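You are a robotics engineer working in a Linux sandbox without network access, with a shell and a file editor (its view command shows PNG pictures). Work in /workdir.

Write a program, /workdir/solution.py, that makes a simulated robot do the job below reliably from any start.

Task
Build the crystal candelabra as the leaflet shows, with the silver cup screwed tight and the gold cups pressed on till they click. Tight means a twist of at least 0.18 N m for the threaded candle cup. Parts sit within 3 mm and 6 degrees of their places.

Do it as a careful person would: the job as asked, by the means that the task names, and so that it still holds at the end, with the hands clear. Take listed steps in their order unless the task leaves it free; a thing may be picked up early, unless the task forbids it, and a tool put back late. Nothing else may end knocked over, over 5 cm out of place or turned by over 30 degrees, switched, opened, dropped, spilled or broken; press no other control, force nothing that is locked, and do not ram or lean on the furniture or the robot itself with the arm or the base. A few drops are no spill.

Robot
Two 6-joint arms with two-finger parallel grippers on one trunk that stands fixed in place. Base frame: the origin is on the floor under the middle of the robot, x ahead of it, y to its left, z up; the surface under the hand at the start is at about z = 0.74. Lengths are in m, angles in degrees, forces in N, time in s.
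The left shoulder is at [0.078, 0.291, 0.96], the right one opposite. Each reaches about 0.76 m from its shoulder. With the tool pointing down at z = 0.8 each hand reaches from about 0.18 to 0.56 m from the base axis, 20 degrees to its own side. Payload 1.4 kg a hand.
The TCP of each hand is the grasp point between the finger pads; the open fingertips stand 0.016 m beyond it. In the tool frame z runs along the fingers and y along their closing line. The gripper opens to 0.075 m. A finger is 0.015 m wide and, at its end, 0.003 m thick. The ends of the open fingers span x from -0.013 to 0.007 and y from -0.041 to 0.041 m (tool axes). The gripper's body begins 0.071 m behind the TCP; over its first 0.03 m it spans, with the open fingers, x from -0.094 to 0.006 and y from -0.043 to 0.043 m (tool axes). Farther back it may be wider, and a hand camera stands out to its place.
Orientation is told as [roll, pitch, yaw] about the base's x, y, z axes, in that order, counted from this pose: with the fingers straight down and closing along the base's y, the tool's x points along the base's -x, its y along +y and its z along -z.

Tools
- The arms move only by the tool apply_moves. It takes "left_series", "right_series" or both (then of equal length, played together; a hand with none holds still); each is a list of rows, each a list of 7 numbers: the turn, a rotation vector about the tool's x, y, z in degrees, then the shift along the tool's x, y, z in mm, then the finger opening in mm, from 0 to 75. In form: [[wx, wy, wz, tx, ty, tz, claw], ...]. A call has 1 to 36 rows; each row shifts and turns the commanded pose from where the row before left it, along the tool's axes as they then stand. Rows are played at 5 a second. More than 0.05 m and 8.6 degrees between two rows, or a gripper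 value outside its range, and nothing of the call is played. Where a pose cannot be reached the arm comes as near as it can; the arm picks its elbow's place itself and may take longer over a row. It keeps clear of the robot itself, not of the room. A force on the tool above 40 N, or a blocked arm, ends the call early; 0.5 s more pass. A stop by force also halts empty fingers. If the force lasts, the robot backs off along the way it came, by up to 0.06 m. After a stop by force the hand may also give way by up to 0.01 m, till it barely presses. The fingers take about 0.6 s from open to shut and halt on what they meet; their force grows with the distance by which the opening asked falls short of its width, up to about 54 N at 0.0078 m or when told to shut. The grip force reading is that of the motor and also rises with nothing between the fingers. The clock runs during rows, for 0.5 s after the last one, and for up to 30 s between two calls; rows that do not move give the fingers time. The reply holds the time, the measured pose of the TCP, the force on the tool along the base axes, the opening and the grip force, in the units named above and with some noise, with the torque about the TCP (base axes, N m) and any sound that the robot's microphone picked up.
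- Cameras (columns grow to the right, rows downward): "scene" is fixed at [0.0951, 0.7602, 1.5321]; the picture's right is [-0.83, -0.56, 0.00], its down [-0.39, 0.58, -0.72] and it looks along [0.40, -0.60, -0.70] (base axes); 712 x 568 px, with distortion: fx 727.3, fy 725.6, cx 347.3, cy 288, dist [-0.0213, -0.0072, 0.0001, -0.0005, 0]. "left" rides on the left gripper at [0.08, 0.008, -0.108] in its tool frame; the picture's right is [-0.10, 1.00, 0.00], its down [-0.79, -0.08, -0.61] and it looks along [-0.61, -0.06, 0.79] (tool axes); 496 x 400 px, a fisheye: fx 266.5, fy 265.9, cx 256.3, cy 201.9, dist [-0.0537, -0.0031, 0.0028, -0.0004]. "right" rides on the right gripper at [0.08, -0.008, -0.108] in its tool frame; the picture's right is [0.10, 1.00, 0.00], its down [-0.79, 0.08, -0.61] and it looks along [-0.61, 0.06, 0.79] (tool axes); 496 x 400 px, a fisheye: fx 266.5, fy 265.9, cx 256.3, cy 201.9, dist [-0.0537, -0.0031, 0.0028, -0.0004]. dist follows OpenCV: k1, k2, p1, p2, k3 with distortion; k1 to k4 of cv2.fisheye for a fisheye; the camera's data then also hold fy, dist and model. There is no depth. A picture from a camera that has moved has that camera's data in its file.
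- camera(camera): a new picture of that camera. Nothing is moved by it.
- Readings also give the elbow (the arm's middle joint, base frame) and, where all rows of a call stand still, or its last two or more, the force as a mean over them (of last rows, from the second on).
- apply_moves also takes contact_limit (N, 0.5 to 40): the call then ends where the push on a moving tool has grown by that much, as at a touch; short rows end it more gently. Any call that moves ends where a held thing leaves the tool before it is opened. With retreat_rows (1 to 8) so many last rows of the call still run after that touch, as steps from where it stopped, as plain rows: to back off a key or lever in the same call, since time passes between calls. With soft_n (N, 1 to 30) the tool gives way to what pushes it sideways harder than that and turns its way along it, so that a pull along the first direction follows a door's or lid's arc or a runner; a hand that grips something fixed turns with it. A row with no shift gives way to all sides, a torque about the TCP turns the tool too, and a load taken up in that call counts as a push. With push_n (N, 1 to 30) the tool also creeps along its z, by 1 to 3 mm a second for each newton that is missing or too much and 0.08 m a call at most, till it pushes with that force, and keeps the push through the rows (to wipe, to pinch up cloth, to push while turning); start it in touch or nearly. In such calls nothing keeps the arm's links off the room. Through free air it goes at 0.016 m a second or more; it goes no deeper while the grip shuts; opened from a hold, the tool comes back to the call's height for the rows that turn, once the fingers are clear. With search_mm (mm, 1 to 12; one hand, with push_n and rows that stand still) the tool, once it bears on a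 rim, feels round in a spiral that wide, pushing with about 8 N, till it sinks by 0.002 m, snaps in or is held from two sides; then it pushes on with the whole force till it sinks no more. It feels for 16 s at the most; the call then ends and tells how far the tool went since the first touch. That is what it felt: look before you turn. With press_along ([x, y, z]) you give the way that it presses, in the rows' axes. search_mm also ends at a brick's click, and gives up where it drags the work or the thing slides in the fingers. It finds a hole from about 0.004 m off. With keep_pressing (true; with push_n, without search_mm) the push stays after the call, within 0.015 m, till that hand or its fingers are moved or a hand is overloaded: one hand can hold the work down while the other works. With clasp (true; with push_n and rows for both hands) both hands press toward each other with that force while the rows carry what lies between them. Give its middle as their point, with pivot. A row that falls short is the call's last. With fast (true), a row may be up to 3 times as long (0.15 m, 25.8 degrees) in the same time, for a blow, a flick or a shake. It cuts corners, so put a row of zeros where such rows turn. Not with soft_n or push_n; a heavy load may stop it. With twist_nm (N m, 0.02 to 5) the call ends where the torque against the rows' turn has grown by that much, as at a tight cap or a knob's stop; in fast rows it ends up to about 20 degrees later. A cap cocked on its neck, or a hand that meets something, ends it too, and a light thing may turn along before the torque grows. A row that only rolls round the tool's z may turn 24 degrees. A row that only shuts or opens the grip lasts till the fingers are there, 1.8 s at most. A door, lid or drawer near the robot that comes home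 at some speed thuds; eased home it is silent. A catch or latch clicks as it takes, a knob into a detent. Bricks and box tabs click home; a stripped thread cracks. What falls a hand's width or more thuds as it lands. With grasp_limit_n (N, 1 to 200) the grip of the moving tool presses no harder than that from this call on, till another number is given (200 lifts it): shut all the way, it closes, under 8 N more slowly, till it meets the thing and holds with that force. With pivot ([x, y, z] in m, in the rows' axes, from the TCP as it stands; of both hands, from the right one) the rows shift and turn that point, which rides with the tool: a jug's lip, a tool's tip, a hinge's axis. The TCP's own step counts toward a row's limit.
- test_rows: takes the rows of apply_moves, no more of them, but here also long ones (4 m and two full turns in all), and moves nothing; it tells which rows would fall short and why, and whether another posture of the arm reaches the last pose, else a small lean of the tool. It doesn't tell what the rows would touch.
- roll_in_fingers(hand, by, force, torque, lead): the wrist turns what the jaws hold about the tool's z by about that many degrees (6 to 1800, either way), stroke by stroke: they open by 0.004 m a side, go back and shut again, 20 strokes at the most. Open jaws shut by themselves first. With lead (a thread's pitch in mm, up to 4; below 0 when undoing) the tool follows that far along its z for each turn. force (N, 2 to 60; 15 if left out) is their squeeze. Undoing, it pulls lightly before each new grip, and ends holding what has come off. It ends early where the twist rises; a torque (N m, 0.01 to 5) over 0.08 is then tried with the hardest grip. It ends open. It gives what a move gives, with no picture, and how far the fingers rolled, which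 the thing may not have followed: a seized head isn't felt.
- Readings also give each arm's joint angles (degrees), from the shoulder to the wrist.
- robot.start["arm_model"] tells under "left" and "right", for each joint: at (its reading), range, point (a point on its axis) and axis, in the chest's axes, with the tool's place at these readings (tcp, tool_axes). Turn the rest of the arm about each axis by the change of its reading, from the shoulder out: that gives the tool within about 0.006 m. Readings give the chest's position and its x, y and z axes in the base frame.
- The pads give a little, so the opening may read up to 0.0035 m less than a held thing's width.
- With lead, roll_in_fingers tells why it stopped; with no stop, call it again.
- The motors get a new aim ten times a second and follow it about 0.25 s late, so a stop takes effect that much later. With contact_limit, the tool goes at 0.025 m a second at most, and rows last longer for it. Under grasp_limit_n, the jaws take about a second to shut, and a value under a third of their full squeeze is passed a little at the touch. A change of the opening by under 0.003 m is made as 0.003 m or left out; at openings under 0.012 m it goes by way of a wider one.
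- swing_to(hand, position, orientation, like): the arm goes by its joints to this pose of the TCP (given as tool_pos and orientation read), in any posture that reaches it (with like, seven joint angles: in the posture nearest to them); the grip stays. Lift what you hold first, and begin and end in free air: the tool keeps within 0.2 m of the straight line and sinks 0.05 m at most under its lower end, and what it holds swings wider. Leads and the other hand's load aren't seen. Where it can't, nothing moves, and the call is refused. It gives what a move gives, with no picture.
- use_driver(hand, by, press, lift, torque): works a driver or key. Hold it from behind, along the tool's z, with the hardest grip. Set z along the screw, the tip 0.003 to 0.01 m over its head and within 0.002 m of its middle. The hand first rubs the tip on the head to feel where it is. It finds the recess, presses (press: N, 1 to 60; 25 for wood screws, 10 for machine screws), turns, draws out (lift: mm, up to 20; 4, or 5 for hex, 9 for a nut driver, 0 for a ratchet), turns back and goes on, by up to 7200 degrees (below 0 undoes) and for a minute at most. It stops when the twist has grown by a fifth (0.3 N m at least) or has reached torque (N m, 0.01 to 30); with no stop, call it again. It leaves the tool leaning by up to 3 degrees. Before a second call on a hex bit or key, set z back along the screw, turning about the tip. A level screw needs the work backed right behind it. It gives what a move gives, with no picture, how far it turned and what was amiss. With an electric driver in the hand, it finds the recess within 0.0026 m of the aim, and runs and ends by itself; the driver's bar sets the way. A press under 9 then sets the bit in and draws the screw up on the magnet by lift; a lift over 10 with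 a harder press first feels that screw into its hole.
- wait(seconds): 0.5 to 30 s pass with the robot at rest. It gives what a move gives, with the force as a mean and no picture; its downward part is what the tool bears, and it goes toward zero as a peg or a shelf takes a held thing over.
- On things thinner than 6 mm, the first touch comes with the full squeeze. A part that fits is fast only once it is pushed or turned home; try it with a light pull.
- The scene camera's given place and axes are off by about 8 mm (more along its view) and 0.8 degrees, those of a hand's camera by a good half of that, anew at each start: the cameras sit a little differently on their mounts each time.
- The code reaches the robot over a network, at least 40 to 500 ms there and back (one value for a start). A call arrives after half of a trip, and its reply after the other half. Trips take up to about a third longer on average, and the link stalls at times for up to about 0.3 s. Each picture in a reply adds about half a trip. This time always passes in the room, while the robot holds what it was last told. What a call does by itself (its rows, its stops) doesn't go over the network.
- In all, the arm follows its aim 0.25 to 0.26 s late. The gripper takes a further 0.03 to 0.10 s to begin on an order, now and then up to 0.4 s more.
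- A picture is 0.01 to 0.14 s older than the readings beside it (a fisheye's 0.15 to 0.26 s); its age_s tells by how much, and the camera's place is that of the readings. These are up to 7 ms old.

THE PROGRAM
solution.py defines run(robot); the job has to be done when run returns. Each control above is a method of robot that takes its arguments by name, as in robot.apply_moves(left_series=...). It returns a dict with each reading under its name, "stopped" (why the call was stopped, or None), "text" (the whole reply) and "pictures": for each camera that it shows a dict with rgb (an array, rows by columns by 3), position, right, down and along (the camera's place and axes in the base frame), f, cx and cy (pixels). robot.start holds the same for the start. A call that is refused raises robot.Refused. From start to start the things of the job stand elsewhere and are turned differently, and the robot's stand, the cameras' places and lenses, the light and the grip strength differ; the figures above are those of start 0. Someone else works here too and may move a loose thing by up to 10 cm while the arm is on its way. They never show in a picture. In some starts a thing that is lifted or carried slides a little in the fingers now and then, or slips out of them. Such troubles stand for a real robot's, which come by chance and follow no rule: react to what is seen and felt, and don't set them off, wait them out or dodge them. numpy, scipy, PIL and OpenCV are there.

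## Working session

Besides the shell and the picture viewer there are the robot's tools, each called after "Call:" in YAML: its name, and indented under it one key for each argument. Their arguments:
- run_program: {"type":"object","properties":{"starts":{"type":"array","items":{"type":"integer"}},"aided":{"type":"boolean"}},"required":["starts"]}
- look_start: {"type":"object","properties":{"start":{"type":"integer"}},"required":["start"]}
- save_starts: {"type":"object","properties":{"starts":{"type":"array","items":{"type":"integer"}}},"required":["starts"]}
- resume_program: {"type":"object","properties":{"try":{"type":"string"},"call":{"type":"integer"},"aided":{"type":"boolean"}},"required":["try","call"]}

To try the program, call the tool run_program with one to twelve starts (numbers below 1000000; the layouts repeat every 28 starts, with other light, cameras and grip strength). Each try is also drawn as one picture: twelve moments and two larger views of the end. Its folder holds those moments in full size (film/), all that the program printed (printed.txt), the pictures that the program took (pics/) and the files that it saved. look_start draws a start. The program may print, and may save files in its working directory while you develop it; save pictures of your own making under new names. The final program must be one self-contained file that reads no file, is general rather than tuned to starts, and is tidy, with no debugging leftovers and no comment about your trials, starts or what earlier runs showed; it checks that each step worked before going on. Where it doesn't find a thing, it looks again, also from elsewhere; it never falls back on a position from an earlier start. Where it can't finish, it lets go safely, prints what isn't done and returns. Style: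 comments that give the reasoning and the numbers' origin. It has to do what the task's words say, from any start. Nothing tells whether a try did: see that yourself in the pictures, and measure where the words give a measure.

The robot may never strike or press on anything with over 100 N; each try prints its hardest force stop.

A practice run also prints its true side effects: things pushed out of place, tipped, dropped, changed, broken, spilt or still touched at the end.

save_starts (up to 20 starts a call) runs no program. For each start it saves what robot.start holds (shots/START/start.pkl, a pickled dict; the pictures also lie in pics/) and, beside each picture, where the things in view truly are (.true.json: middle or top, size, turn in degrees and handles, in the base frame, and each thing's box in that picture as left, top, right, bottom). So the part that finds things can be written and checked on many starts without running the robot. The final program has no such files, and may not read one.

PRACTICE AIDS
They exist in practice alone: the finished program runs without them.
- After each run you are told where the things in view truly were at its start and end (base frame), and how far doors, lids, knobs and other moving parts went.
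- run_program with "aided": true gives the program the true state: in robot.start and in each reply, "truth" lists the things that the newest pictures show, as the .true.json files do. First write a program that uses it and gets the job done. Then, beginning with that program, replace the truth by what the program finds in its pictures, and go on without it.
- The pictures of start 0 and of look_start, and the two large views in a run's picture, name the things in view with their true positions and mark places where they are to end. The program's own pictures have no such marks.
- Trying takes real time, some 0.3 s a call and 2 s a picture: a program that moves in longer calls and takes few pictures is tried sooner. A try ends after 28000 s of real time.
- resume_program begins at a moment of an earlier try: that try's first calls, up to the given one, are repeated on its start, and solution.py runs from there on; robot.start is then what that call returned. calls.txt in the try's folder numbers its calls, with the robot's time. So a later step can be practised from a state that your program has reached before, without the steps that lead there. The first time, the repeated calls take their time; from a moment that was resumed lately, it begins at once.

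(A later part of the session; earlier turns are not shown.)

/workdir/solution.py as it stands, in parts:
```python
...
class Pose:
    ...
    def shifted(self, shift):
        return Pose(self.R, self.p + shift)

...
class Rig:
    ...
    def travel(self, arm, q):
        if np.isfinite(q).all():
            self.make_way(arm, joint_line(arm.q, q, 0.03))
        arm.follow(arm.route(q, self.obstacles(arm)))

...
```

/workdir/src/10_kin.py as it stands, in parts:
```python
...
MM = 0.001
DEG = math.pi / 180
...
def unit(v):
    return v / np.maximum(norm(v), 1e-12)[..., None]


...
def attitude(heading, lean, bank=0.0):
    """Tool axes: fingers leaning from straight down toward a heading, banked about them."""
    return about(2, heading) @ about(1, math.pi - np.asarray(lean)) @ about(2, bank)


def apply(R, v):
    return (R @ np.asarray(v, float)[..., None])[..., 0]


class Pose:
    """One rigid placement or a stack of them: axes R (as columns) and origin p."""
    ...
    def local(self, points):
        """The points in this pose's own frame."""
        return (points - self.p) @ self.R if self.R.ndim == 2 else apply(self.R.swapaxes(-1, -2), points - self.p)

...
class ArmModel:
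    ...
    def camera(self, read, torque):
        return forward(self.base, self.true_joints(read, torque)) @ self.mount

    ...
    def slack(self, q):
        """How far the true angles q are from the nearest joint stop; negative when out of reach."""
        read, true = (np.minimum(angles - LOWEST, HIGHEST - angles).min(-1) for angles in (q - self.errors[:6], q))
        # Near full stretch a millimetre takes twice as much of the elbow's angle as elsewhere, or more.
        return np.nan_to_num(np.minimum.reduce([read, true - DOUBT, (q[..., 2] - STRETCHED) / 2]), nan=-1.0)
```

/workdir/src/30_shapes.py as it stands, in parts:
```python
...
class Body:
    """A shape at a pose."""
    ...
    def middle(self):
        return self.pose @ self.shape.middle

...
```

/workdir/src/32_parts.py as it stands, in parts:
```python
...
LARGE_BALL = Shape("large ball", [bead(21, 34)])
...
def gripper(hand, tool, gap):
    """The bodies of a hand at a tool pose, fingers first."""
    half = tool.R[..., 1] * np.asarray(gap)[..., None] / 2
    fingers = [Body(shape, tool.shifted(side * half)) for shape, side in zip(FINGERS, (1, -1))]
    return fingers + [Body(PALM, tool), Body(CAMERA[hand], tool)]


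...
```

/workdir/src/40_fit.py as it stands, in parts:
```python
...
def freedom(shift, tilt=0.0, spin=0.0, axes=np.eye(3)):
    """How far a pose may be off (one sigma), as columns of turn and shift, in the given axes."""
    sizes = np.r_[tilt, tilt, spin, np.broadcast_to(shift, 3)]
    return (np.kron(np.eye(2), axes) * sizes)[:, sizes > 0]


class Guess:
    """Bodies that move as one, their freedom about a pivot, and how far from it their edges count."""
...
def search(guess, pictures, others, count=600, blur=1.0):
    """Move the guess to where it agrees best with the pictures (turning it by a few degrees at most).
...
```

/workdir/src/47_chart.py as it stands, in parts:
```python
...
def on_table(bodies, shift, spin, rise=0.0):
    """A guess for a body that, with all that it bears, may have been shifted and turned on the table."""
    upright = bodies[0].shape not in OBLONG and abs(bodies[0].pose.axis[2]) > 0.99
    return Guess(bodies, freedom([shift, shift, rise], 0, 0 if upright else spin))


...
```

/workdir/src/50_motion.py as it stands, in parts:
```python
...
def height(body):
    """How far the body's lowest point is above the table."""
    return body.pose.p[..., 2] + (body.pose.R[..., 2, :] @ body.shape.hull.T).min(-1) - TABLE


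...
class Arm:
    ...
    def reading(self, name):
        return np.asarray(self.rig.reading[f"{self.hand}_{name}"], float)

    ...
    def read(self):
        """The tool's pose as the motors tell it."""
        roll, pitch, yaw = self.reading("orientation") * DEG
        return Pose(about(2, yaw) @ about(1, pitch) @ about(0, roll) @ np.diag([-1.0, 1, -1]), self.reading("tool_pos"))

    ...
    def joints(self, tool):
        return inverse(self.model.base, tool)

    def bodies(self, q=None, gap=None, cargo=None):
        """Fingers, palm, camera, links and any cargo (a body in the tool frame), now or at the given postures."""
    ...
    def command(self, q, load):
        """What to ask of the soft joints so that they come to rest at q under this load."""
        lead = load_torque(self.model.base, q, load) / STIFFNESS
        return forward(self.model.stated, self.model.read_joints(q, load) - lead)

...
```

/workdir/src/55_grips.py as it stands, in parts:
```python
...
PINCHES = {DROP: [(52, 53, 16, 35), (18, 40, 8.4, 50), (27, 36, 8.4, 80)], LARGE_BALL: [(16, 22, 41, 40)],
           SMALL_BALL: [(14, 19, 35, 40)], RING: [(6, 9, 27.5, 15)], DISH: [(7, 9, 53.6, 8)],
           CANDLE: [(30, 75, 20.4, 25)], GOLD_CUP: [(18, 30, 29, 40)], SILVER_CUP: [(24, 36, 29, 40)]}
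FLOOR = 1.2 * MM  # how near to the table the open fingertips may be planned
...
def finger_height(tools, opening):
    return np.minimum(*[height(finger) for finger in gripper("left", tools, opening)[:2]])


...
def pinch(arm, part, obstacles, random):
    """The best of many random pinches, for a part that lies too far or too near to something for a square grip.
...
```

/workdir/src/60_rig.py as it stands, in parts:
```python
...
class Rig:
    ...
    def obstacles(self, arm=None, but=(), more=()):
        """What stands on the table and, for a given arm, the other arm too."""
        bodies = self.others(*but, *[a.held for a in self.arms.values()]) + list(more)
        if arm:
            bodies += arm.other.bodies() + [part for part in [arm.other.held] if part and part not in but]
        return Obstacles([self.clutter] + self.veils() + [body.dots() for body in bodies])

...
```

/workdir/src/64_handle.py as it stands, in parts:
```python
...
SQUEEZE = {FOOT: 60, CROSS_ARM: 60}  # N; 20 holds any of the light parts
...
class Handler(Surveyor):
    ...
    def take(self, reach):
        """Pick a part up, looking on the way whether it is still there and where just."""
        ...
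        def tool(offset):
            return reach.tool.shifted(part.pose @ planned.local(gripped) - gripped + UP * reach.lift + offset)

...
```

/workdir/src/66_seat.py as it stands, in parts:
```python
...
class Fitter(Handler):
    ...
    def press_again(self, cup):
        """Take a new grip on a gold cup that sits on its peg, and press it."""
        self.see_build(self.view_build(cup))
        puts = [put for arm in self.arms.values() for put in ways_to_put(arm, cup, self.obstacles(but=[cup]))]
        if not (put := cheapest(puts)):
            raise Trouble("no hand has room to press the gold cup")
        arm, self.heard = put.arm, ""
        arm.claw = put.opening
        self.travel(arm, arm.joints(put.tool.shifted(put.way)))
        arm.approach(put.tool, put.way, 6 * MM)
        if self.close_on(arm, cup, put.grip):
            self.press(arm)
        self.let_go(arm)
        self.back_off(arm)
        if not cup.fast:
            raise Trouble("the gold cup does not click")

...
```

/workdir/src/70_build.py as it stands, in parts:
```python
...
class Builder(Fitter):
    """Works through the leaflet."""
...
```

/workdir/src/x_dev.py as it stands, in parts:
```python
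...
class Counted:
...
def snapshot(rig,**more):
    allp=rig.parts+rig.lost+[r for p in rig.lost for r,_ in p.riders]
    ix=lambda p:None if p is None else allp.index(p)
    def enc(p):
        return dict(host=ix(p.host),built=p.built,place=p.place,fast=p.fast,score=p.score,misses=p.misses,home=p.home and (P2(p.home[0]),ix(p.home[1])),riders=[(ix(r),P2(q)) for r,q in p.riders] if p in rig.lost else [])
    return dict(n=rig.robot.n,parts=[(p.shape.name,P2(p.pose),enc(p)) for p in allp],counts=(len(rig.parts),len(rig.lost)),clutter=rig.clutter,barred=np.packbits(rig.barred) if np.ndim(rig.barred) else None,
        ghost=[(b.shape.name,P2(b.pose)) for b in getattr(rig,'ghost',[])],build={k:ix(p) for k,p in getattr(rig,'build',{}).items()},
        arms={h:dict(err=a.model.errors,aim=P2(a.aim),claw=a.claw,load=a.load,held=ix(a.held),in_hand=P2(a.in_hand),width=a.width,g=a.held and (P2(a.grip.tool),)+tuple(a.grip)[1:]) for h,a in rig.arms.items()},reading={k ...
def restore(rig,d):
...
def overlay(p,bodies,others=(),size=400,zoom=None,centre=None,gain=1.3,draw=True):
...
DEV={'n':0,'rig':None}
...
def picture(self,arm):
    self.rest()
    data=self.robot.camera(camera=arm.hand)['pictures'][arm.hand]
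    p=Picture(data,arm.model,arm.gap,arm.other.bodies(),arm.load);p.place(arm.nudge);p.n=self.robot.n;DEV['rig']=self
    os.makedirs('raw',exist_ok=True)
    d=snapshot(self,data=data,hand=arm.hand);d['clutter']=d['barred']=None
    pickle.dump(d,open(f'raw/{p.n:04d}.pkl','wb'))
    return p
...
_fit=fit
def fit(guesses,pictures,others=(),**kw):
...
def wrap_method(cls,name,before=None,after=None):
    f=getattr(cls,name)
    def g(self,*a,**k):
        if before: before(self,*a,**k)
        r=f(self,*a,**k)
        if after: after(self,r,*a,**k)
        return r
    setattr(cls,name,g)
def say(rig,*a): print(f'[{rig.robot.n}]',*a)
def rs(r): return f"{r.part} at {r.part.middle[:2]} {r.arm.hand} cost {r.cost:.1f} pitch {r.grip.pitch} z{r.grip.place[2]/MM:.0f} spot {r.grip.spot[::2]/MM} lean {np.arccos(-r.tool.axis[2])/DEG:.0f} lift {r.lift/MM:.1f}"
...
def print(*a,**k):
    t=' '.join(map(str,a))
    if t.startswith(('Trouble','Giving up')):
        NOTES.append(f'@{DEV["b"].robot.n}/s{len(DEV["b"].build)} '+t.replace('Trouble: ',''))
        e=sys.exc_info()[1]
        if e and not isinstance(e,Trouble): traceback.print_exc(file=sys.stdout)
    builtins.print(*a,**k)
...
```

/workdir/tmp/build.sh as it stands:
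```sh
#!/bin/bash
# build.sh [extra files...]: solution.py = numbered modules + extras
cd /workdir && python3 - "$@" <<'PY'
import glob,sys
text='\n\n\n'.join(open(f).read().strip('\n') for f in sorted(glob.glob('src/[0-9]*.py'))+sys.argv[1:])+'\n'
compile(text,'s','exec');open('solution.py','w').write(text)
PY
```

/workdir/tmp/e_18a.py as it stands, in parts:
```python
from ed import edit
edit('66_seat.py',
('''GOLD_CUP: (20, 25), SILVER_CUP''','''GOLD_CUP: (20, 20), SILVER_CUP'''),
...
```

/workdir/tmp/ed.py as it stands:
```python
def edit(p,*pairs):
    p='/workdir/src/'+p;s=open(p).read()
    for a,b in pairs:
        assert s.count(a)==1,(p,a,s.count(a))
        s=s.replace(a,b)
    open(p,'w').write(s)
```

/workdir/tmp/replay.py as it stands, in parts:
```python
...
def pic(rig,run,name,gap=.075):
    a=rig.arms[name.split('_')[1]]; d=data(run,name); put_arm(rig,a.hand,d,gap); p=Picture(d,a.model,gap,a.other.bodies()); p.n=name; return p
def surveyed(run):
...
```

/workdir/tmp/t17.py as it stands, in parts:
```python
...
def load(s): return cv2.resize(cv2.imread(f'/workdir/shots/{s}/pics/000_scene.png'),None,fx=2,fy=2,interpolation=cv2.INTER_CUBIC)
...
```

```bash
cd /workdir; export OMP_NUM_THREADS=1 OPENBLAS_NUM_THREADS=1; sed -n 148,215p src/10_kin.py; cat > tmp/p1017.py <<'EOF'
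__name__='x'; exec(open('/workdir/tmp/replay.py').read())
exec([l for l in open('/workdir/src/x_dev.py') if l.startswith('def rs(')][0])
rig=surveyed('064_start1017')
print([(str(p),p.middle.round(3).tolist()) for p in rig.parts])
ball=max([p for p in rig.parts if p.shape is LARGE_BALL],key=lambda p:p.middle[0]); a=rig.arms['left']
print('errors',a.model.errors[:6]/DEG)
ob=rig.obstacles()
def show(r):
    if not r: return print(None)
    q=a.joints(r.tool); c=r.tool.local(ball.middle)/MM
    print(rs(r),'| centre in tool',c,'slope',np.arcsin(r.tool.R[2,1])/DEG,'slack',a.model.slack(q)/DEG,'q',q/DEG,'open',r.opening/MM,'heights',np.array([height(b) for b in a.bodies(q,r.opening)])/MM,'gripcost',r.grip.cost)
for z in ((16,22),(16,18)):
    PINCHES[LARGE_BALL]=[(*z,41,40)]
    for k in range(3):
        t=time.time(); show(pinch(a,ball,ob,rig.random))
EOF
python3 tmp/p1017.py
```

```text
LINKS = np.array([[0, 0, 0], [0.02, 0, 0], [0, 0, 0.264], [0.245, 0, 0.06], [0.074, 0, 0], [0, 0, 0]])
JOINT_AXES = (2, 1, 1, 1, 2, 0)
TOOL_AXES = np.array([[0.0, 0, 1], [0, 1, 0], [-1, 0, 0]])
WRIST = np.array([-0.044, 0, -0.1663])  # where the last two joint axes cross, in the tool frame
# The joints' ranges from robot.start["arm_model"], counted from that posture.
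LOWEST = np.array([-148, -88, -88, -88, -88, -118]) * DEG
HIGHEST = np.array([148, 118, 85, 88, 88, 118]) * DEG
# The controller keeps the readings within that range; the joints' own stops go by the true angles, which are
# known to about this much.
DOUBT = 2 * DEG
# From here on the elbow is within 2 mm of full stretch, where the force reading runs wild.
STRETCHED = -66 * DEG
# How stiffly the joints follow their command (N m per rad), from their lag under a known weight.
STIFFNESS = np.array([400, 400, 450, 14, 12, 10])
NO_LOAD = np.zeros(6)  # a load is a force on the hand (base axes) and the point where it acts (tool frame)
# Rough mass (kg) and its middle for the links from the upper arm on. They only shape the sag,
# whose size the calibration finds.
LINK_MASSES = ((1.5, (0, 0, 0.13)), (1.0, (0.125, 0, 0.05)), (0.45, (0.055, 0, 0.04)),
               (0.4, (0.035, 0, 0)), (0.65, (0.065, 0, 0)))


def stated_base(hand):
    """The arm's first axis, at the height of its shoulder."""
    return Pose(np.eye(3), [0.06, 0.3 * SIDE[hand], 0.96])


def from_shoulder(points):
    """The level distance of points from the nearer arm's first axis."""
    x, y, _ = stated_base("left").p
    return np.hypot(points[..., 0] - x, np.abs(points[..., 1]) - y)


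def link_frames(base, q):
    """Origins (..., 6, 3) and axes (..., 6, 3, 3) of the links at joint angles q (..., 6)."""
    R, p = base.R, base.p + np.zeros(q.shape[:-1] + (3,))
    origins, axes = [], []
    for k in range(6):
        p = p + R @ LINKS[k]
        R = R @ about(JOINT_AXES[k], q[..., k])
        origins.append(p)
        axes.append(R)
    return np.stack(origins, -2), np.stack(axes, -3)


def forward(base, q):
    """The tool's pose at joint angles q."""
    origins, axes = link_frames(base, q)
    R = axes[..., 5, :, :] @ TOOL_AXES
    return Pose(R, origins[..., 5, :] - R @ WRIST)


def inverse(base, tool):
    """Joint angles (elbow up) for one or many tool poses; NaN where out of reach."""
    w = base.local(tool.p + tool.R @ WRIST)
    yaw = np.arctan2(w[..., 1], w[..., 0])
    L = about(2, -yaw) @ base.R.T @ tool.R @ TOOL_AXES.T
    pitch = np.arctan2(-L[..., 2, 0], L[..., 0, 0])
    x = np.hypot(w[..., 0], w[..., 1]) - LINKS[1, 0] - LINKS[4, 0] * np.cos(pitch)
    z = w[..., 2] + LINKS[4, 0] * np.sin(pitch)
    upper, fore, far = LINKS[2, 2], norm(LINKS[3]), np.hypot(x, z)
    with np.errstate(invalid="ignore"):
        lift = np.arctan2(x, z) - np.arccos((upper**2 + far**2 - fore**2) / (2 * upper * far))
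        elbow = math.pi - np.arccos((upper**2 + fore**2 - far**2) / (2 * upper * fore))
    elbow = elbow - math.atan2(LINKS[3, 0], LINKS[3, 2])
    return np.stack([yaw, lift, elbow, pitch - lift - elbow, np.arcsin(np.clip(L[..., 1, 0], -1, 1)),
                     np.arctan2(-L[..., 1, 2], L[..., 1, 1])], -1)

[('candle block', [0.575, -0.351, 0.753]), ('candle', [0.574, -0.412, 0.798]), ('candle', [0.574, -0.351, 0.798]), ('candle', [0.574, -0.289, 0.798]), ('empty block', [0.591, 0.204, 0.768]), ('foot', [0.401, -0.114, 0.825]), ('cross arm', [0.354, 0.156, 0.761]), ('drip dish', [0.444, -0.452, 0.746]), ('spacer ring', [0.563, 0.024, 0.747]), ('drip dish', [0.604, -0.168, 0.746]), ('drip dish', [0.467, -0.278, 0.746]), ('small ball', [0.665, 0.267, 0.755]), ('gold cup', [0.327, -0.256, 0.754]), ('silver cup', [0.584, -0.055, 0.754]), ('large ball', [0.483, 0.133, 0.757]), ('drop', [0.504, 0.279, 0.746]), ('drop', [0.649, -0.096, 0.746]), ('drop', [0.483, 0.385, 0.746]), ('large ball', [0.778, 0.16, 0.757]), ('gold cup', [0.648, -0.367, 0.754]), ('drop', [0.553, 0.206, 0.746])]
errors [-0.36 -0.03 -0.14 -1.07  0.46  1.76]
large ball at [0.78 0.16] left cost 5.1 pitch None z19 spot [ 2.35 11.33] lean 62 lift 5.6 | centre in tool [ 3.48 -0.88 12.11] slope 32.807043111033984 slack 3.06737271274594 q [ -8.22  88.   -59.87   3.46 -21.94  50.28] open 58.989 heights [ 29.17  -4.41  29.64   3.54 175.59 124.14  88.31] gripcost 3.249874403739315
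large ball at [0.78 0.16] left cost 4.8 pitch None z22 spot [ 2.23 11.37] lean 62 lift 2.9 | centre in tool [ 5.64 -2.81 13.7 ] slope 34.17737597846405 slack 4.841811288584152 q [ -8.39  86.22 -56.32   1.   -21.34  51.09] open 58.989 heights [ 33.14  -1.68  31.48   6.86 174.44 124.31  89.87] gripcost 3.119185270784325
large ball at [0.78 0.16] left cost 5.0 pitch None z21 spot [ 2.25 11.01] lean 62 lift 3.1 | centre in tool [ 5.32 -2.47 13.1 ] slope 33.52440054547472 slack 4.015131911749861 q [ -8.37  86.96 -57.97   2.19 -21.36  50.54] open 58.09806929000021 heights [ 31.89  -1.86  31.49   6.17 174.91 125.08  90.04] gripcost 3.0344161821379796
large ball at [0.78 0.16] left cost 5.5 pitch None z18 spot [ 3.   12.02] lean 62 lift 5.5 | centre in tool [ 3.62 -0.5  12.44] slope 33.617043174448696 slack 3.998665588141671 q [ -8.36  87.18 -58.     2.29 -21.52  50.96] open 57.47753145070815 heights [ 29.18  -4.3   29.15   4.34 175.05 123.22  87.86] gripcost 3.698614848272124
large ball at [0.78 0.16] left cost 6.1 pitch None z18 spot [ 3.22 12.18] lean 61 lift 4.4 | centre in tool [ 3.6  -0.3  12.45] slope 33.0922620360628 slack 3.01632853594894 q [ -8.54  87.84 -59.97   4.21 -20.78  50.54] open 53.70516916799756 heights [ 27.78  -3.18  30.28   5.74 175.48 126.05  89.51] gripcost 3.8056701218977222
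large ball at [0.78 0.16] left cost 6.1 pitch None z18 spot [ 3.01 12.01] lean 61 lift 4.3 | centre in tool [ 3.48 -0.37 12.34] slope 32.80009931126282 slack 2.898601591273862 q [ -8.34  88.03 -60.2    4.14 -21.55  50.42] open 53.49457520189571 heights [ 27.5   -3.1   30.01   4.55 175.61 125.39  89.  ] gripcost 3.6390724003395043
```

```bash
cd /workdir; export OMP_NUM_THREADS=1 OPENBLAS_NUM_THREADS=1; python3 - <<'EOF'
import glob,json,os
fs=sorted(glob.glob('runs/064_start1017/pics/*.json'),key=lambda f:int(os.path.basename(f).split('_')[0]))
for f in fs:
    d=json.load(open(f))
    if 'position' in d and d['position'][0]>0.6 and 200<int(os.path.basename(f).split('_')[0])<330: print(os.path.basename(f),[round(x,3) for x in d['position']])
EOF
cat src/40_fit.py | sed -n 1,184p
```

```text
278_left.json [0.661, 0.299, 0.848]
281_left.json [0.661, 0.298, 0.789]
298_left.json [0.639, 0.092, 0.969]
301_left.json [0.643, 0.188, 0.932]
304_left.json [0.707, 0.276, 0.92]

# ======================================================================================
# Fitting shapes to the edges in pictures
# ======================================================================================

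def sample(image, pixels, mode=cv2.INTER_LINEAR):
    """The image's values at any array of pixels; zero outside."""
    spots = np.ascontiguousarray(pixels, np.float32).reshape(-1, 2)
    padded = np.zeros((-(-len(spots) // 1024) * 1024 + 1024, 2), np.float32)
    padded[:len(spots)] = spots
    values = cv2.remap(image, padded.reshape(-1, 1024, 2), None, mode)
    return values.reshape((-1,) + image.shape[2:])[:len(spots)].reshape(pixels.shape[:-1] + image.shape[2:])


class EdgeMap:
    """A picture's colour gradients, and from them how strongly an edge of each direction shows."""

    # Brightness and two colour differences. Those count more, since shadows leave them alone.
    CHANNELS = np.array([[0.33, 0.34, 0.33], [0.8, -0.8, 0], [0.4, 0.4, -0.8]], np.float32)

    def __init__(self, rgb):
        image = cv2.GaussianBlur(rgb.astype(np.float32) @ self.CHANNELS.T, (0, 0), 0.6)
        self.dx, self.dy = (cv2.Scharr(image, cv2.CV_32F, *d) / 32 for d in ((1, 0), (0, 1)))
        xx, yy, xy = ((a * b).sum(2) for a, b in ((self.dx, self.dx), (self.dy, self.dy), (self.dx, self.dy)))
        self.grain = math.sqrt(np.percentile((xx + yy)[100:300, 100:400], 30)) + 0.2
        usual = cv2.GaussianBlur(xx + yy, (0, 0), 1.5) + (2.5 * self.grain) ** 2
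        # Doubled-angle form: against a curve's doubled normal it gives about 1 on an edge along the
        # curve, -1 on one across it, and nothing on average in clutter.
        field = np.stack([xx - yy, 2 * xy], -1) / usual[..., None]
        self.fields = {0: field / np.maximum(norm(field), 1)[..., None]}

    def agreement(self, pixels, normals, blur=0):
        """How well the picture, within about `blur` pixels, shows edges with these normals."""
        if blur not in self.fields:
            self.fields[blur] = cv2.GaussianBlur(self.fields[0], (0, 0), blur) * math.hypot(1, blur)
        field, x, y = sample(self.fields[blur], pixels), normals[..., 0], normals[..., 1]
        return field[..., 0] * (x * x - y * y) + field[..., 1] * 2 * x * y

    def peaks(self, pixels, normals, reach):
        """Edges met along each normal: their offsets (pixels) and their strengths (0 to 1, 0 for none)."""
        steps = np.arange(-reach - 0.5, reach + 0.6, 0.5)
        spots = pixels[:, None] + normals[:, None] * steps[:, None]
        dx, dy = sample(self.dx, spots, cv2.INTER_CUBIC), sample(self.dy, spots, cv2.INTER_CUBIC)
        x, y = normals[:, 0, None, None], normals[:, 1, None, None]
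        across, along = norm(dx * x + dy * y), norm(dy * x - dx * y)
        before, here, after = across[:, :-2], across[:, 1:-1], across[:, 2:]
        offset = steps[1:-1] + 0.25 * (after - before) / np.maximum(2 * here - before - after, 1e-6)
        clear = np.maximum(here**2 - 3 * along[:, 1:-1] ** 2, 0)
        strength = clear / (here**2 + (3 * self.grain) ** 2) * np.sqrt(here / (across.max(1)[:, None] + 1e-6))
        peak = (here > before) & (here >= after)
        return np.where(peak, offset, 0), strength * peak


def freedom(shift, tilt=0.0, spin=0.0, axes=np.eye(3)):
    """How far a pose may be off (one sigma), as columns of turn and shift, in the given axes."""
    sizes = np.r_[tilt, tilt, spin, np.broadcast_to(shift, 3)]
    return (np.kron(np.eye(2), axes) * sizes)[:, sizes > 0]


class Guess:
    """Bodies that move as one, their freedom about a pivot, and how far from it their edges count."""

    def __init__(self, bodies, free, pivot=None, within=np.inf):
        self.bodies, self.free, self.within = bodies, free, within
        self.pivot = bodies[0].middle if pivot is None else pivot
        self.start, self.state = [body.pose for body in bodies], np.zeros(free.shape[1])
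        self.score = self.seen = 0.0

    def set(self, state):
        """Move the bodies by so many sigmas of each freedom."""
        self.state, move = state, self.free @ state
        for body, pose in zip(self.bodies, self.start):
            body.pose = pose.turned(turn(move[:3]), self.pivot).shifted(move[3:])

    @property
    def centre(self):
        return self.pivot + self.free[3:] @ self.state

    def edges(self, picture, others):
        edges = visible_edges(self.bodies, picture, others)
        return [column[norm(edges[0] - self.centre) < self.within] for column in edges]


def visible_edges(bodies, picture, others):
    """Edge points of the bodies that the picture shows: places, tangents and weights (pixels of edge)."""
    eye, found = picture.camera.p, []
    for body in bodies:
        points, tangents, normals, weights = body.shape.edges(body.pose.local(eye))
        found.append((body.pose @ points, tangents @ body.pose.R.T, normals @ body.pose.R.T, weights))
    points, tangents, normals, weights = [np.concatenate(column) for column in zip(*found)]
    keep = np.nonzero(sample(picture.free, picture.project(points), cv2.INTER_NEAREST))[0]
    keep = keep[~hidden(points[keep] + 0.4 * MM * normals[keep], eye, list(bodies) + others + picture.others)]
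    points, tangents = points[keep], tangents[keep]
    shown = norm(np.cross(tangents, unit(points - eye))) * picture.focal[0] / norm(points - eye)
    return points, tangents, weights[keep] * shown


def edge_normals(picture, points, tangents):
    """Where edge points lie in the picture, and the directions across the edges there."""
    pixels = picture.project(points)
    return pixels, unit(picture.project(points + 1e-4 * tangents) - pixels)[..., ::-1] * [1, -1]


def search(guess, pictures, others, count=600, blur=1.0):
    """Move the guess to where it agrees best with the pictures (turning it by a few degrees at most).

    Tries `count` states over its freedom, then more round the best of them; returns the best merit.
    """
    random, centre, views = np.random.default_rng(0), guess.centre, [guess.edges(p, others) for p in pictures]

    def merits(states, blur):
        moves = (states - guess.state) @ guess.free.T
        R, total = turn(moves[:, :3]).transpose(0, 2, 1), -2 * (states**2).sum(1)
        for picture, (points, tangents, weights) in zip(pictures, views):
            every = len(points) // 100 + 1  # a hundred points a picture are enough here
            moved = centre + moves[:, None, 3:] + (points[::every] - centre) @ R
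            pixels, normals = edge_normals(picture, moved, tangents[::every] @ R)
            total += picture.edges.agreement(pixels, normals, blur) @ weights[::every] * every
        return total

    size = len(guess.state)
    states = np.r_[[guess.state], random.normal(0, 1.1, (count, size))]
    best = states[np.argsort(-merits(states, blur))[:8]]
    states = (best + random.normal(0, min(0.4, 1.5 * count ** (-1 / size)), (count // 16, 8, size))).reshape(-1, size)
    states = np.r_[best, states]
    total = merits(states, min(blur, 1.0))
    guess.set(states[np.argmax(total)])
    return total.max()


def displacement(bodies, picture, others):
    """By how much one picture shows these bodies off their places, if it clearly does (7 % more merit)."""
    axes = swing(UP, unit(bodies[0].middle - picture.camera.p))
    near, far = (Guess([Body(body.shape, body.pose) for body in bodies], freedom([size, size, size / 2], axes=axes))
                 for size in (0.4 * MM, 3 * MM))
    here, there = (search(guess, [picture], others, 600, 1.5) for guess in (near, far))
    return (far.centre - far.pivot) * (there > 1.07 * here + 20)


def fit(guesses, pictures, others=(), reach=4.0, play=1.0):
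    """Draw the guesses onto the pictures' edges, from up to `reach` pixels away.

    Each camera may be off a little too, alike for all guesses, so their places relative to each
    other come out better than their own. Sets each guess's score (0 to 1) and pixels of edge seen.
    """
    ends = np.cumsum([0] + [len(g.state) for g in guesses] + [6] * len(pictures))
    blocks = [slice(a, b) for a, b in zip(ends, ends[1:])]
    cameras = blocks[len(guesses):]
    loose, nudges = np.r_[[0.1 * DEG] * 3, [0.3 * MM] * 3] * play, np.zeros((len(pictures), 6))
    tolerances = np.r_[np.geomspace(reach / 2, 0.6, 5), 0.6]
    for round_, tolerance in enumerate(tolerances):
        if round_ % 3 == 0:  # which edges show changes little from round to round
            rest = [list(others) + [b for h in guesses if h is not g for b in h.bodies] for g in guesses]
            edges = [[g.edges(p, r) for p in pictures] for g, r in zip(guesses, rest)]
            frames = [g.bodies[0].pose.inv() for g in guesses]
        now = np.concatenate([g.state for g in guesses] + [nudges.ravel()])
        H, b = np.eye(len(now)), -now
        for guess, block, frame, views in zip(guesses, blocks, frames, edges):
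            moved, guess.score, guess.seen = guess.bodies[0].pose @ frame, 0.0, 1e-6
            for picture, own, nudge, (points, tangents, weights) in zip(pictures, cameras, nudges * loose, views):
                if not len(points):
                    continue
                eye = picture.camera.p
                points, tangents = moved @ points, tangents @ moved.R.T
                shown = points + nudge[3:] + np.cross(nudge[:3], points - eye)
                pixels, normals = edge_normals(picture, shown, tangents)
                offsets, strengths = picture.edges.peaks(pixels, normals, max(2.0, round(2.5 * tolerance)))
                pull = strengths * np.exp(-0.5 * (offsets / tolerance) ** 2)
                miss, sure = (pull * offsets).sum(1) / (pull.sum(1) + 1e-9), pull.max(1)
                beside = picture.project(shown[:, None] + 1e-5 * np.eye(3))
                slope = ((beside - pixels[:, None]) * normals[:, None]).sum(2) / 1e-5
                J = np.zeros((len(points), len(now)))
                J[:, block] = np.c_[np.cross(points - guess.centre, slope), slope] @ guess.free
                J[:, own] = np.c_[np.cross(points - eye, slope), slope] * loose
                # An edge's errors hang together over some 8 pixels of its length.
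                weighted = J.T * (weights * sure / 8 / tolerance**2)
                H, b = H + weighted @ J, b + weighted @ miss
                guess.score, guess.seen = guess.score + weights @ sure, guess.seen + weights.sum()
            guess.score /= guess.seen
        now = now + 1.3 * np.linalg.solve(H, b)  # a little over the step, since the pull of an edge falls short
        for guess, block in zip(guesses, blocks):
            guess.set(now[block])
        nudges = now[ends[len(guesses)]:].reshape(-1, 6)
```

```bash
cd /workdir; export OMP_NUM_THREADS=1 OPENBLAS_NUM_THREADS=1; cat > tmp/q1017.py <<'EOF'
__name__='x'; exec(open('/workdir/tmp/replay.py').read())
run='064_start1017'; rig=surveyed(run)
ball=max([p for p in rig.parts if p.shape is LARGE_BALL],key=lambda p:p.middle[0]); a=rig.arms['left']
print('survey',ball.pose.p/MM); p0=ball.pose; ims=[]
for n in ('278_left','281_left'):
    p=pic(rig,run,n,.058); print(n,'tool',a.tool.p/MM,'q',a.q/DEG,'view down',np.arcsin(unit(p.camera.p-ball.middle)[2])/DEG)
    keep=ball.pose
    for rise in (3,0):
        ball.pose=keep
        g=on_table([ball],3*MM,0,rise*MM); search(g,[p],[],3000,1.5); fit([g],[p],[])
        print('  rise',rise,(ball.pose.p-p0.p)/MM,round(g.score,2),g.seen,'in tool axes',a.tool.R.T@(ball.pose.p-p0.p)/MM)
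        ims.append(overlay(p,[ball],size=380))
    ims.append(overlay(p,[ball],size=380,zoom=140,draw=False))
cv2.imwrite('tmp/a.png',np.vstack([np.hstack(ims[:3]),np.hstack(ims[3:])])[:,:,::-1])
EOF
rm -f tmp/a.png; python3 tmp/q1017.py
```

```text
survey [777.75 160.32 740.  ]
278_left tool [738.13 183.26 850.07] q [ -7.16  64.07 -31.02  -1.15 -21.47  51.51] view down 28.04228658704496
  rise 3 [ 0.2  -0.33 -0.18] 0.5 214.5548121968457 in tool axes [-0.12 -0.13  0.38]
  rise 0 [ 0.05 -0.16  0.  ] 0.5 214.88826800839428 in tool axes [-0.12 -0.05  0.11]
281_left tool [737.89 182.26 791.55] q [ -7.25  70.68 -29.98  -8.99 -21.47  51.5 ] view down 11.97308068008563
  rise 3 [ 0.16 -1.11 -0.28] 0.36 219.49939670556202 in tool axes [-0.62 -0.6   0.77]
  rise 0 [-0.05 -0.84  0.  ] 0.35 219.77214293864293 in tool axes [-0.62 -0.45  0.36]
```

View /workdir/tmp/a.png

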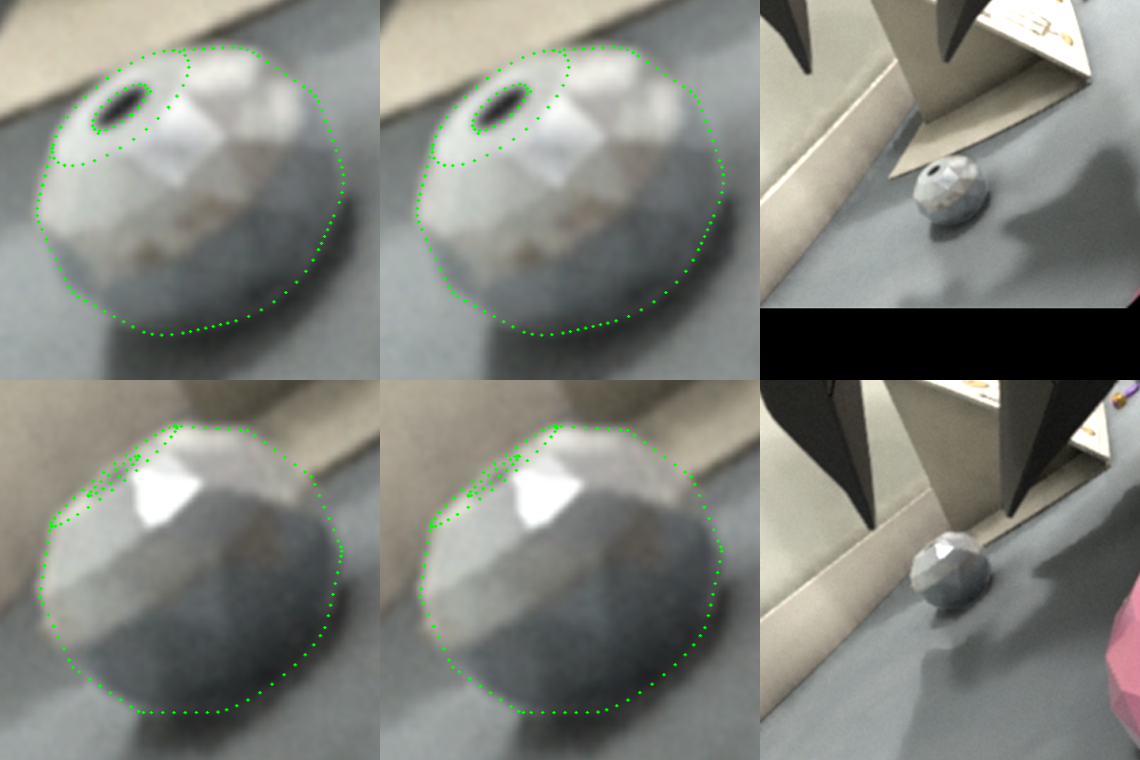

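```bash
cd /workdir; export OMP_NUM_THREADS=1 OPENBLAS_NUM_THREADS=1; cat > tmp/p1017b.py <<'EOF'
__name__='x'; exec(open('/workdir/tmp/replay.py').read())
rig=surveyed('064_start1017')
ball=max([p for p in rig.parts if p.shape is LARGE_BALL],key=lambda p:p.middle[0]); a=rig.arms['left']
ob=rig.obstacles(); rnd=np.random.default_rng(1); out=[]
ahead=math.atan2(*(ball.middle-a.model.base.p)[1::-1])
for it in range(14):
    n=300000
    heading=rnd.uniform(-40,40,n)*DEG; lean=rnd.uniform(45,85,n)*DEG; roll=rnd.uniform(-140,140,n)*DEG
    R=attitude(ahead+heading,lean,heading+roll)
    spot=np.c_[rnd.uniform(-4,5,n),np.zeros(n),rnd.uniform(2,14,n)]*MM
    tools=Pose(R,ball.middle-apply(R,spot)); q=a.joints(tools); sl=a.model.slack(q)
    k=np.nonzero(sl>0.5*DEG)[0]; T=tools[k]
    hs=np.array([height(b) for b in gripper('left',T,np.full(len(k),41*MM))])
    ok=(hs[:2].min(0)>0.5*MM)&(hs[2]>1.5*MM)&(hs[3]>-3*MM); k=k[ok]; hs=hs[:,ok]
    inward=16*MM-spot[k,2]; across=7*MM-spot[k,0]; depth=np.minimum.reduce([inward,across,(9*MM+inward-across)*.7])
    lift=np.maximum(FLOOR-finger_height(tools[k],np.full(len(k),53*MM)),0)
    out.append(np.c_[depth/MM,np.abs(np.arcsin(R[k,2,1]))/DEG,sl[k]/DEG,hs[3]/MM,hs[2]/MM,lift/MM,lean[k]/DEG,spot[k,0]/MM,spot[k,2]/MM,roll[k]/DEG,heading[k]/DEG])
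O=np.concatenate(out); print(len(O)); print('depth slope slack cam palm lift lean x z roll heading')
for smax in (20,30,35,40,45):
    for slack in (0.5,2,4):
        m=(O[:,1]<smax)&(O[:,2]>slack)&(O[:,3]>2)
        if m.any(): print(smax,slack,m.sum(),O[m][O[m][:,0].argmax()])
EOF
python3 tmp/p1017b.py
```

```text
441
depth slope slack cam palm lift lean x z roll heading
30 0.5 41 [  3.7   29.55   0.75   6.31  33.91   3.53  59.31   3.3   11.73  46.1  -11.1 ]
30 2 14 [  3.64  29.3    3.57   2.5   32.56   3.24  60.63   3.36  11.96  44.48 -10.32]
30 4 4 [ 3.1  29.76  4.59  2.22 31.93  3.44 60.88  2.71 12.9  41.64 -7.01]
35 0.5 133 [  3.7   29.55   0.75   6.31  33.91   3.53  59.31   3.3   11.73  46.1  -11.1 ]
35 2 78 [  3.64  29.3    3.57   2.5   32.56   3.24  60.63   3.36  11.96  44.48 -10.32]
35 4 38 [ 3.1  29.76  4.59  2.22 31.93  3.44 60.88  2.71 12.9  41.64 -7.01]
40 0.5 141 [  3.7   29.55   0.75   6.31  33.91   3.53  59.31   3.3   11.73  46.1  -11.1 ]
40 2 84 [  3.64  29.3    3.57   2.5   32.56   3.24  60.63   3.36  11.96  44.48 -10.32]
40 4 44 [ 3.1  29.76  4.59  2.22 31.93  3.44 60.88  2.71 12.9  41.64 -7.01]
45 0.5 141 [  3.7   29.55   0.75   6.31  33.91   3.53  59.31   3.3   11.73  46.1  -11.1 ]
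45 2 84 [  3.64  29.3    3.57   2.5   32.56   3.24  60.63   3.36  11.96  44.48 -10.32]
45 4 44 [ 3.1  29.76  4.59  2.22 31.93  3.44 60.88  2.71 12.9  41.64 -7.01]
```

```bash
cd /workdir; export OMP_NUM_THREADS=1 OPENBLAS_NUM_THREADS=1; cat > tmp/mk1017.py <<'EOF'
__name__='x'; exec(open('/workdir/tmp/replay.py').read())
rig=surveyed('064_start1017')
rig.parts=[p for p in rig.parts if p.middle[0]>0.54]
d=snapshot(rig); del d['reading']; d['n']=245; pickle.dump(d,open('tmp/st1017.pkl','wb'))
EOF
python3 tmp/mk1017.py
cat > tmp/x_ball.py <<'EOF'
def run(robot):
    b=Builder(Counted(robot)); restore(b,pickle.load(open('/workdir/tmp/st1017.pkl','rb')))
    for a in b.arms.values(): a.aim=a.command(a.q,a.load); a.claw=a.gap if a.gap>.003 else 0
    a=b.arms['left']; ball=max([p for p in b.parts if p.shape is LARGE_BALL],key=lambda p:p.middle[0])
    V=eval(open('/workdir/tmp/VAR').read()); PINCHES[LARGE_BALL]=[(*V['z'],41,40)]
    b.random=np.random.default_rng(V['seed']); SQUEEZE[LARGE_BALL]=V.get('force',20)
    r=pinch(a,ball,b.obstacles(),b.random); DEV['quiet']=1
    def peek(tag):
        p=b.picture(a); c=Body(LARGE_BALL,ball.pose); g=Guess([c],freedom(3*MM,6*DEG)); search(g,[p],[],3000); _fit([g],[p],[])
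        say(b,tag,'gap',round(a.gap/MM,1),'believed',a.tool.local(ball.middle)/MM,'seen',a.tool.local(c.middle)/MM,round(g.score,2),'moved',(c.middle-ball.middle)/MM,'F',a.reading('contact_force'),'low',finger_height(a.tool,a.gap)/MM)
    wrap_method(Handler,'close_on',lambda s,*x:peek('before'),lambda s,r,*x:peek('after'))
    try: b.take(r); peek('lifted')
    except Trouble as e: builtins.print(e)
EOF
echo "dict(z=(17,19),seed=1)" > tmp/VAR; tmp/build.sh src/x_dev.py tmp/x_ball.py
```

```text
(no output)
```

Call:
resume_program:
  try: "064_start1017"
  call: 245

```text
start 1017: the program ran to its end; ended at 393 s after 21 calls; force stops 0; side effects: candelabra ball is still touched; picture: runs/067_start1017/film.png
truly, at the start (base frame, m): candelabra foot middle [0.4, -0.113, 0.825], turned 88.0 degrees; large crystal ball middle [0.776, 0.164, 0.757], turned -175.0 degrees; spacer ring middle [0.563, 0.027, 0.747], turned 115.0 degrees; large crystal ball middle [0.481, 0.134, 0.757], turned 89.0 degrees; cross arm middle [0.352, 0.157, 0.761], turned 96.0 degrees; small crystal ball middle [0.662, 0.271, 0.755], turned -143.0 degrees; drip dish middle [0.605, -0.166, 0.746], turned -106.0 degrees; drip dish middle [0.446, -0.451, 0.746], turned 178.0 degrees; drip dish middle [0.468, -0.277, 0.746], turned -45.0 degrees; taper candle middle [0.576, -0.287, 0.798], turned -90.0 degrees; taper candle middle [0.576, -0.349, 0.798], turned -90.0 degrees; taper candle middle [0.577, -0.411, 0.798], turned -90.0 degrees; crystal drop middle [0.501, 0.28, 0.746], turned -169.0 degrees; crystal drop middle [0.479, 0.387, 0.746], turned 135.0 degrees; crystal drop middle [0.55, 0.208, 0.746], turned -160.0 degrees; crystal drop middle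 [0.649, -0.093, 0.746], turned 136.0 degrees
truly, at the end (base frame, m): candelabra foot middle [0.379, -0.068, 0.825], turned 106.0 degrees; large crystal ball middle [0.783, 0.164, 0.786], turned -174.0 degrees; spacer ring middle [0.379, -0.068, 0.807], turned 94.0 degrees; large crystal ball middle [0.378, -0.068, 0.783], turned 59.0 degrees; cross arm middle [0.352, 0.157, 0.761], turned 96.0 degrees; drip dish middle [0.605, -0.166, 0.746], turned -106.0 degrees; drip dish middle [0.446, -0.451, 0.746], turned 178.0 degrees; drip dish middle [0.468, -0.277, 0.746], turned -45.0 degrees; taper candle middle [0.576, -0.287, 0.798], turned -90.0 degrees; taper candle middle [0.576, -0.349, 0.798], turned -90.0 degrees; taper candle middle [0.577, -0.411, 0.798], turned -90.0 degrees; crystal drop middle [0.501, 0.28, 0.746], turned -169.0 degrees; crystal drop middle [0.479, 0.387, 0.746], turned 135.0 degrees; crystal drop middle [0.55, 0.208, 0.746], turned -160.0 degrees; crystal drop middle [0.649, -0.093, 0.746], turned 136.0 degrees; threaded candle cup middle [0.583, -0.052, 0.754], turned 14.0 degrees
[245] TAKE large ball at [0.78 0.16] left cost 6.1 pitch None z18 spot [ 3.49 12.47] lean 61 lift 4.4
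[260] before gap 40.7 believed [ 4.51 -1.38 12.29] seen [ 4.27  0.12 14.21] 0.37 moved [ 2.42 -0.35  0.1 ] F [-2.4  0.5  0.1] low 1.2034810099731397
[261] closed True 38.4 lag [-1.38  0.14 -2.15]
[263] after gap 38.4 believed [ 5.82  0.   12.6 ] seen [ 8.15 -1.64 13.13] 0.25 moved [-0.61  0.66 -2.75] F [2.7 0.9 0.9] low 2.8730473881363183
[266] lifted gap 38.4 believed [ 5.82  0.   12.6 ] seen [ 3.89  2.15 13.82] 0.28 moved [ 2.26 -0.94  1.95] F [ 4.5 -1.4 -1.6] low 31.159818550616226
```

```bash
cd /workdir; echo "dict(z=(19,19.5),seed=2)" > tmp/VAR
```

```text
(no output)
```

Call:
resume_program:
  try: "064_start1017"
  call: 245

```text
start 1017: the program ran to its end; ended at 392 s after 20 calls; force stops 0; side effects: candelabra ball is still touched; picture: runs/068_start1017/film.png
truly, at the start (base frame, m): candelabra foot middle [0.4, -0.113, 0.825], turned 88.0 degrees; large crystal ball middle [0.776, 0.164, 0.757], turned -175.0 degrees; spacer ring middle [0.563, 0.027, 0.747], turned 115.0 degrees; large crystal ball middle [0.481, 0.134, 0.757], turned 89.0 degrees; cross arm middle [0.352, 0.157, 0.761], turned 96.0 degrees; small crystal ball middle [0.662, 0.271, 0.755], turned -143.0 degrees; drip dish middle [0.605, -0.166, 0.746], turned -106.0 degrees; drip dish middle [0.446, -0.451, 0.746], turned 178.0 degrees; drip dish middle [0.468, -0.277, 0.746], turned -45.0 degrees; taper candle middle [0.576, -0.287, 0.798], turned -90.0 degrees; taper candle middle [0.576, -0.349, 0.798], turned -90.0 degrees; taper candle middle [0.577, -0.411, 0.798], turned -90.0 degrees; crystal drop middle [0.501, 0.28, 0.746], turned -169.0 degrees; crystal drop middle [0.479, 0.387, 0.746], turned 135.0 degrees; crystal drop middle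 [0.55, 0.208, 0.746], turned -160.0 degrees; crystal drop middle [0.649, -0.093, 0.746], turned 136.0 degrees
truly, at the end (base frame, m): candelabra foot middle [0.379, -0.068, 0.825], turned 106.0 degrees; large crystal ball middle [0.78, 0.166, 0.787], turned -176.0 degrees; spacer ring middle [0.379, -0.068, 0.807], turned 94.0 degrees; large crystal ball middle [0.378, -0.068, 0.783], turned 59.0 degrees; cross arm middle [0.352, 0.157, 0.761], turned 96.0 degrees; drip dish middle [0.605, -0.166, 0.746], turned -106.0 degrees; drip dish middle [0.446, -0.451, 0.746], turned 178.0 degrees; drip dish middle [0.468, -0.277, 0.746], turned -45.0 degrees; taper candle middle [0.576, -0.287, 0.798], turned -90.0 degrees; taper candle middle [0.576, -0.349, 0.798], turned -90.0 degrees; taper candle middle [0.577, -0.411, 0.798], turned -90.0 degrees; crystal drop middle [0.501, 0.28, 0.746], turned -169.0 degrees; crystal drop middle [0.479, 0.387, 0.746], turned 135.0 degrees; crystal drop middle [0.55, 0.208, 0.746], turned -160.0 degrees; crystal drop middle [0.649, -0.093, 0.746], turned 136.0 degrees; threaded candle cup middle [0.583, -0.052, 0.754], turned 14.0 degrees
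[245] TAKE large ball at [0.78 0.16] left cost 5.1 pitch None z19 spot [ 2.6  11.61] lean 62 lift 4.9
[259] before gap 41.4 believed [ 4.3  -1.3  13.27] seen [ 3.6   0.06 15.71] 0.33 moved [ 2.69 -1.01  0.08] F [-2.3  0.5  0.9] low 1.5822266668653606
[260] closed True 39.6 lag [-0.52  0.06 -1.54]
[262] after gap 39.6 believed [ 5.37  0.   13.97] seen [ 5.61 -1.74 15.59] 0.27 moved [ 0.01 -1.47 -1.89] F [-2.2  0.4  0.9] low 4.035072046710164
[265] lifted gap 39.6 believed [ 5.37 -0.   13.97] seen [ 3.47  1.43 14.2 ] 0.33 moved [ 1.06 -0.77  2.  ] F [ 3.8 -0.5 -2.2] low 32.531411348180825
```

```bash
cd /workdir/tmp; cat > e_18c.py <<'EOF'
from ed import edit
edit('66_seat.py',
('''        arm.claw = put.opening
        self.travel(arm, arm.joints(put.tool.shifted(put.way)))
''','''        arm.claw, self.attempt = put.opening, (arm, arm.joints(put.tool))
        self.travel(arm, arm.joints(put.tool.shifted(put.way)))
'''))
EOF
python3 e_18c.py; cd ..; tmp/build.sh; python3 -m pyflakes solution.py 2>&1 | head; awk 'length>120' solution.py | wc -l; wc -l solution.py; cp solution.py old/final_candidate_2.py; cp -r src old/src_ctx18
```

```text
python3.13: No module named pyflakes
0
3027 solution.py
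```

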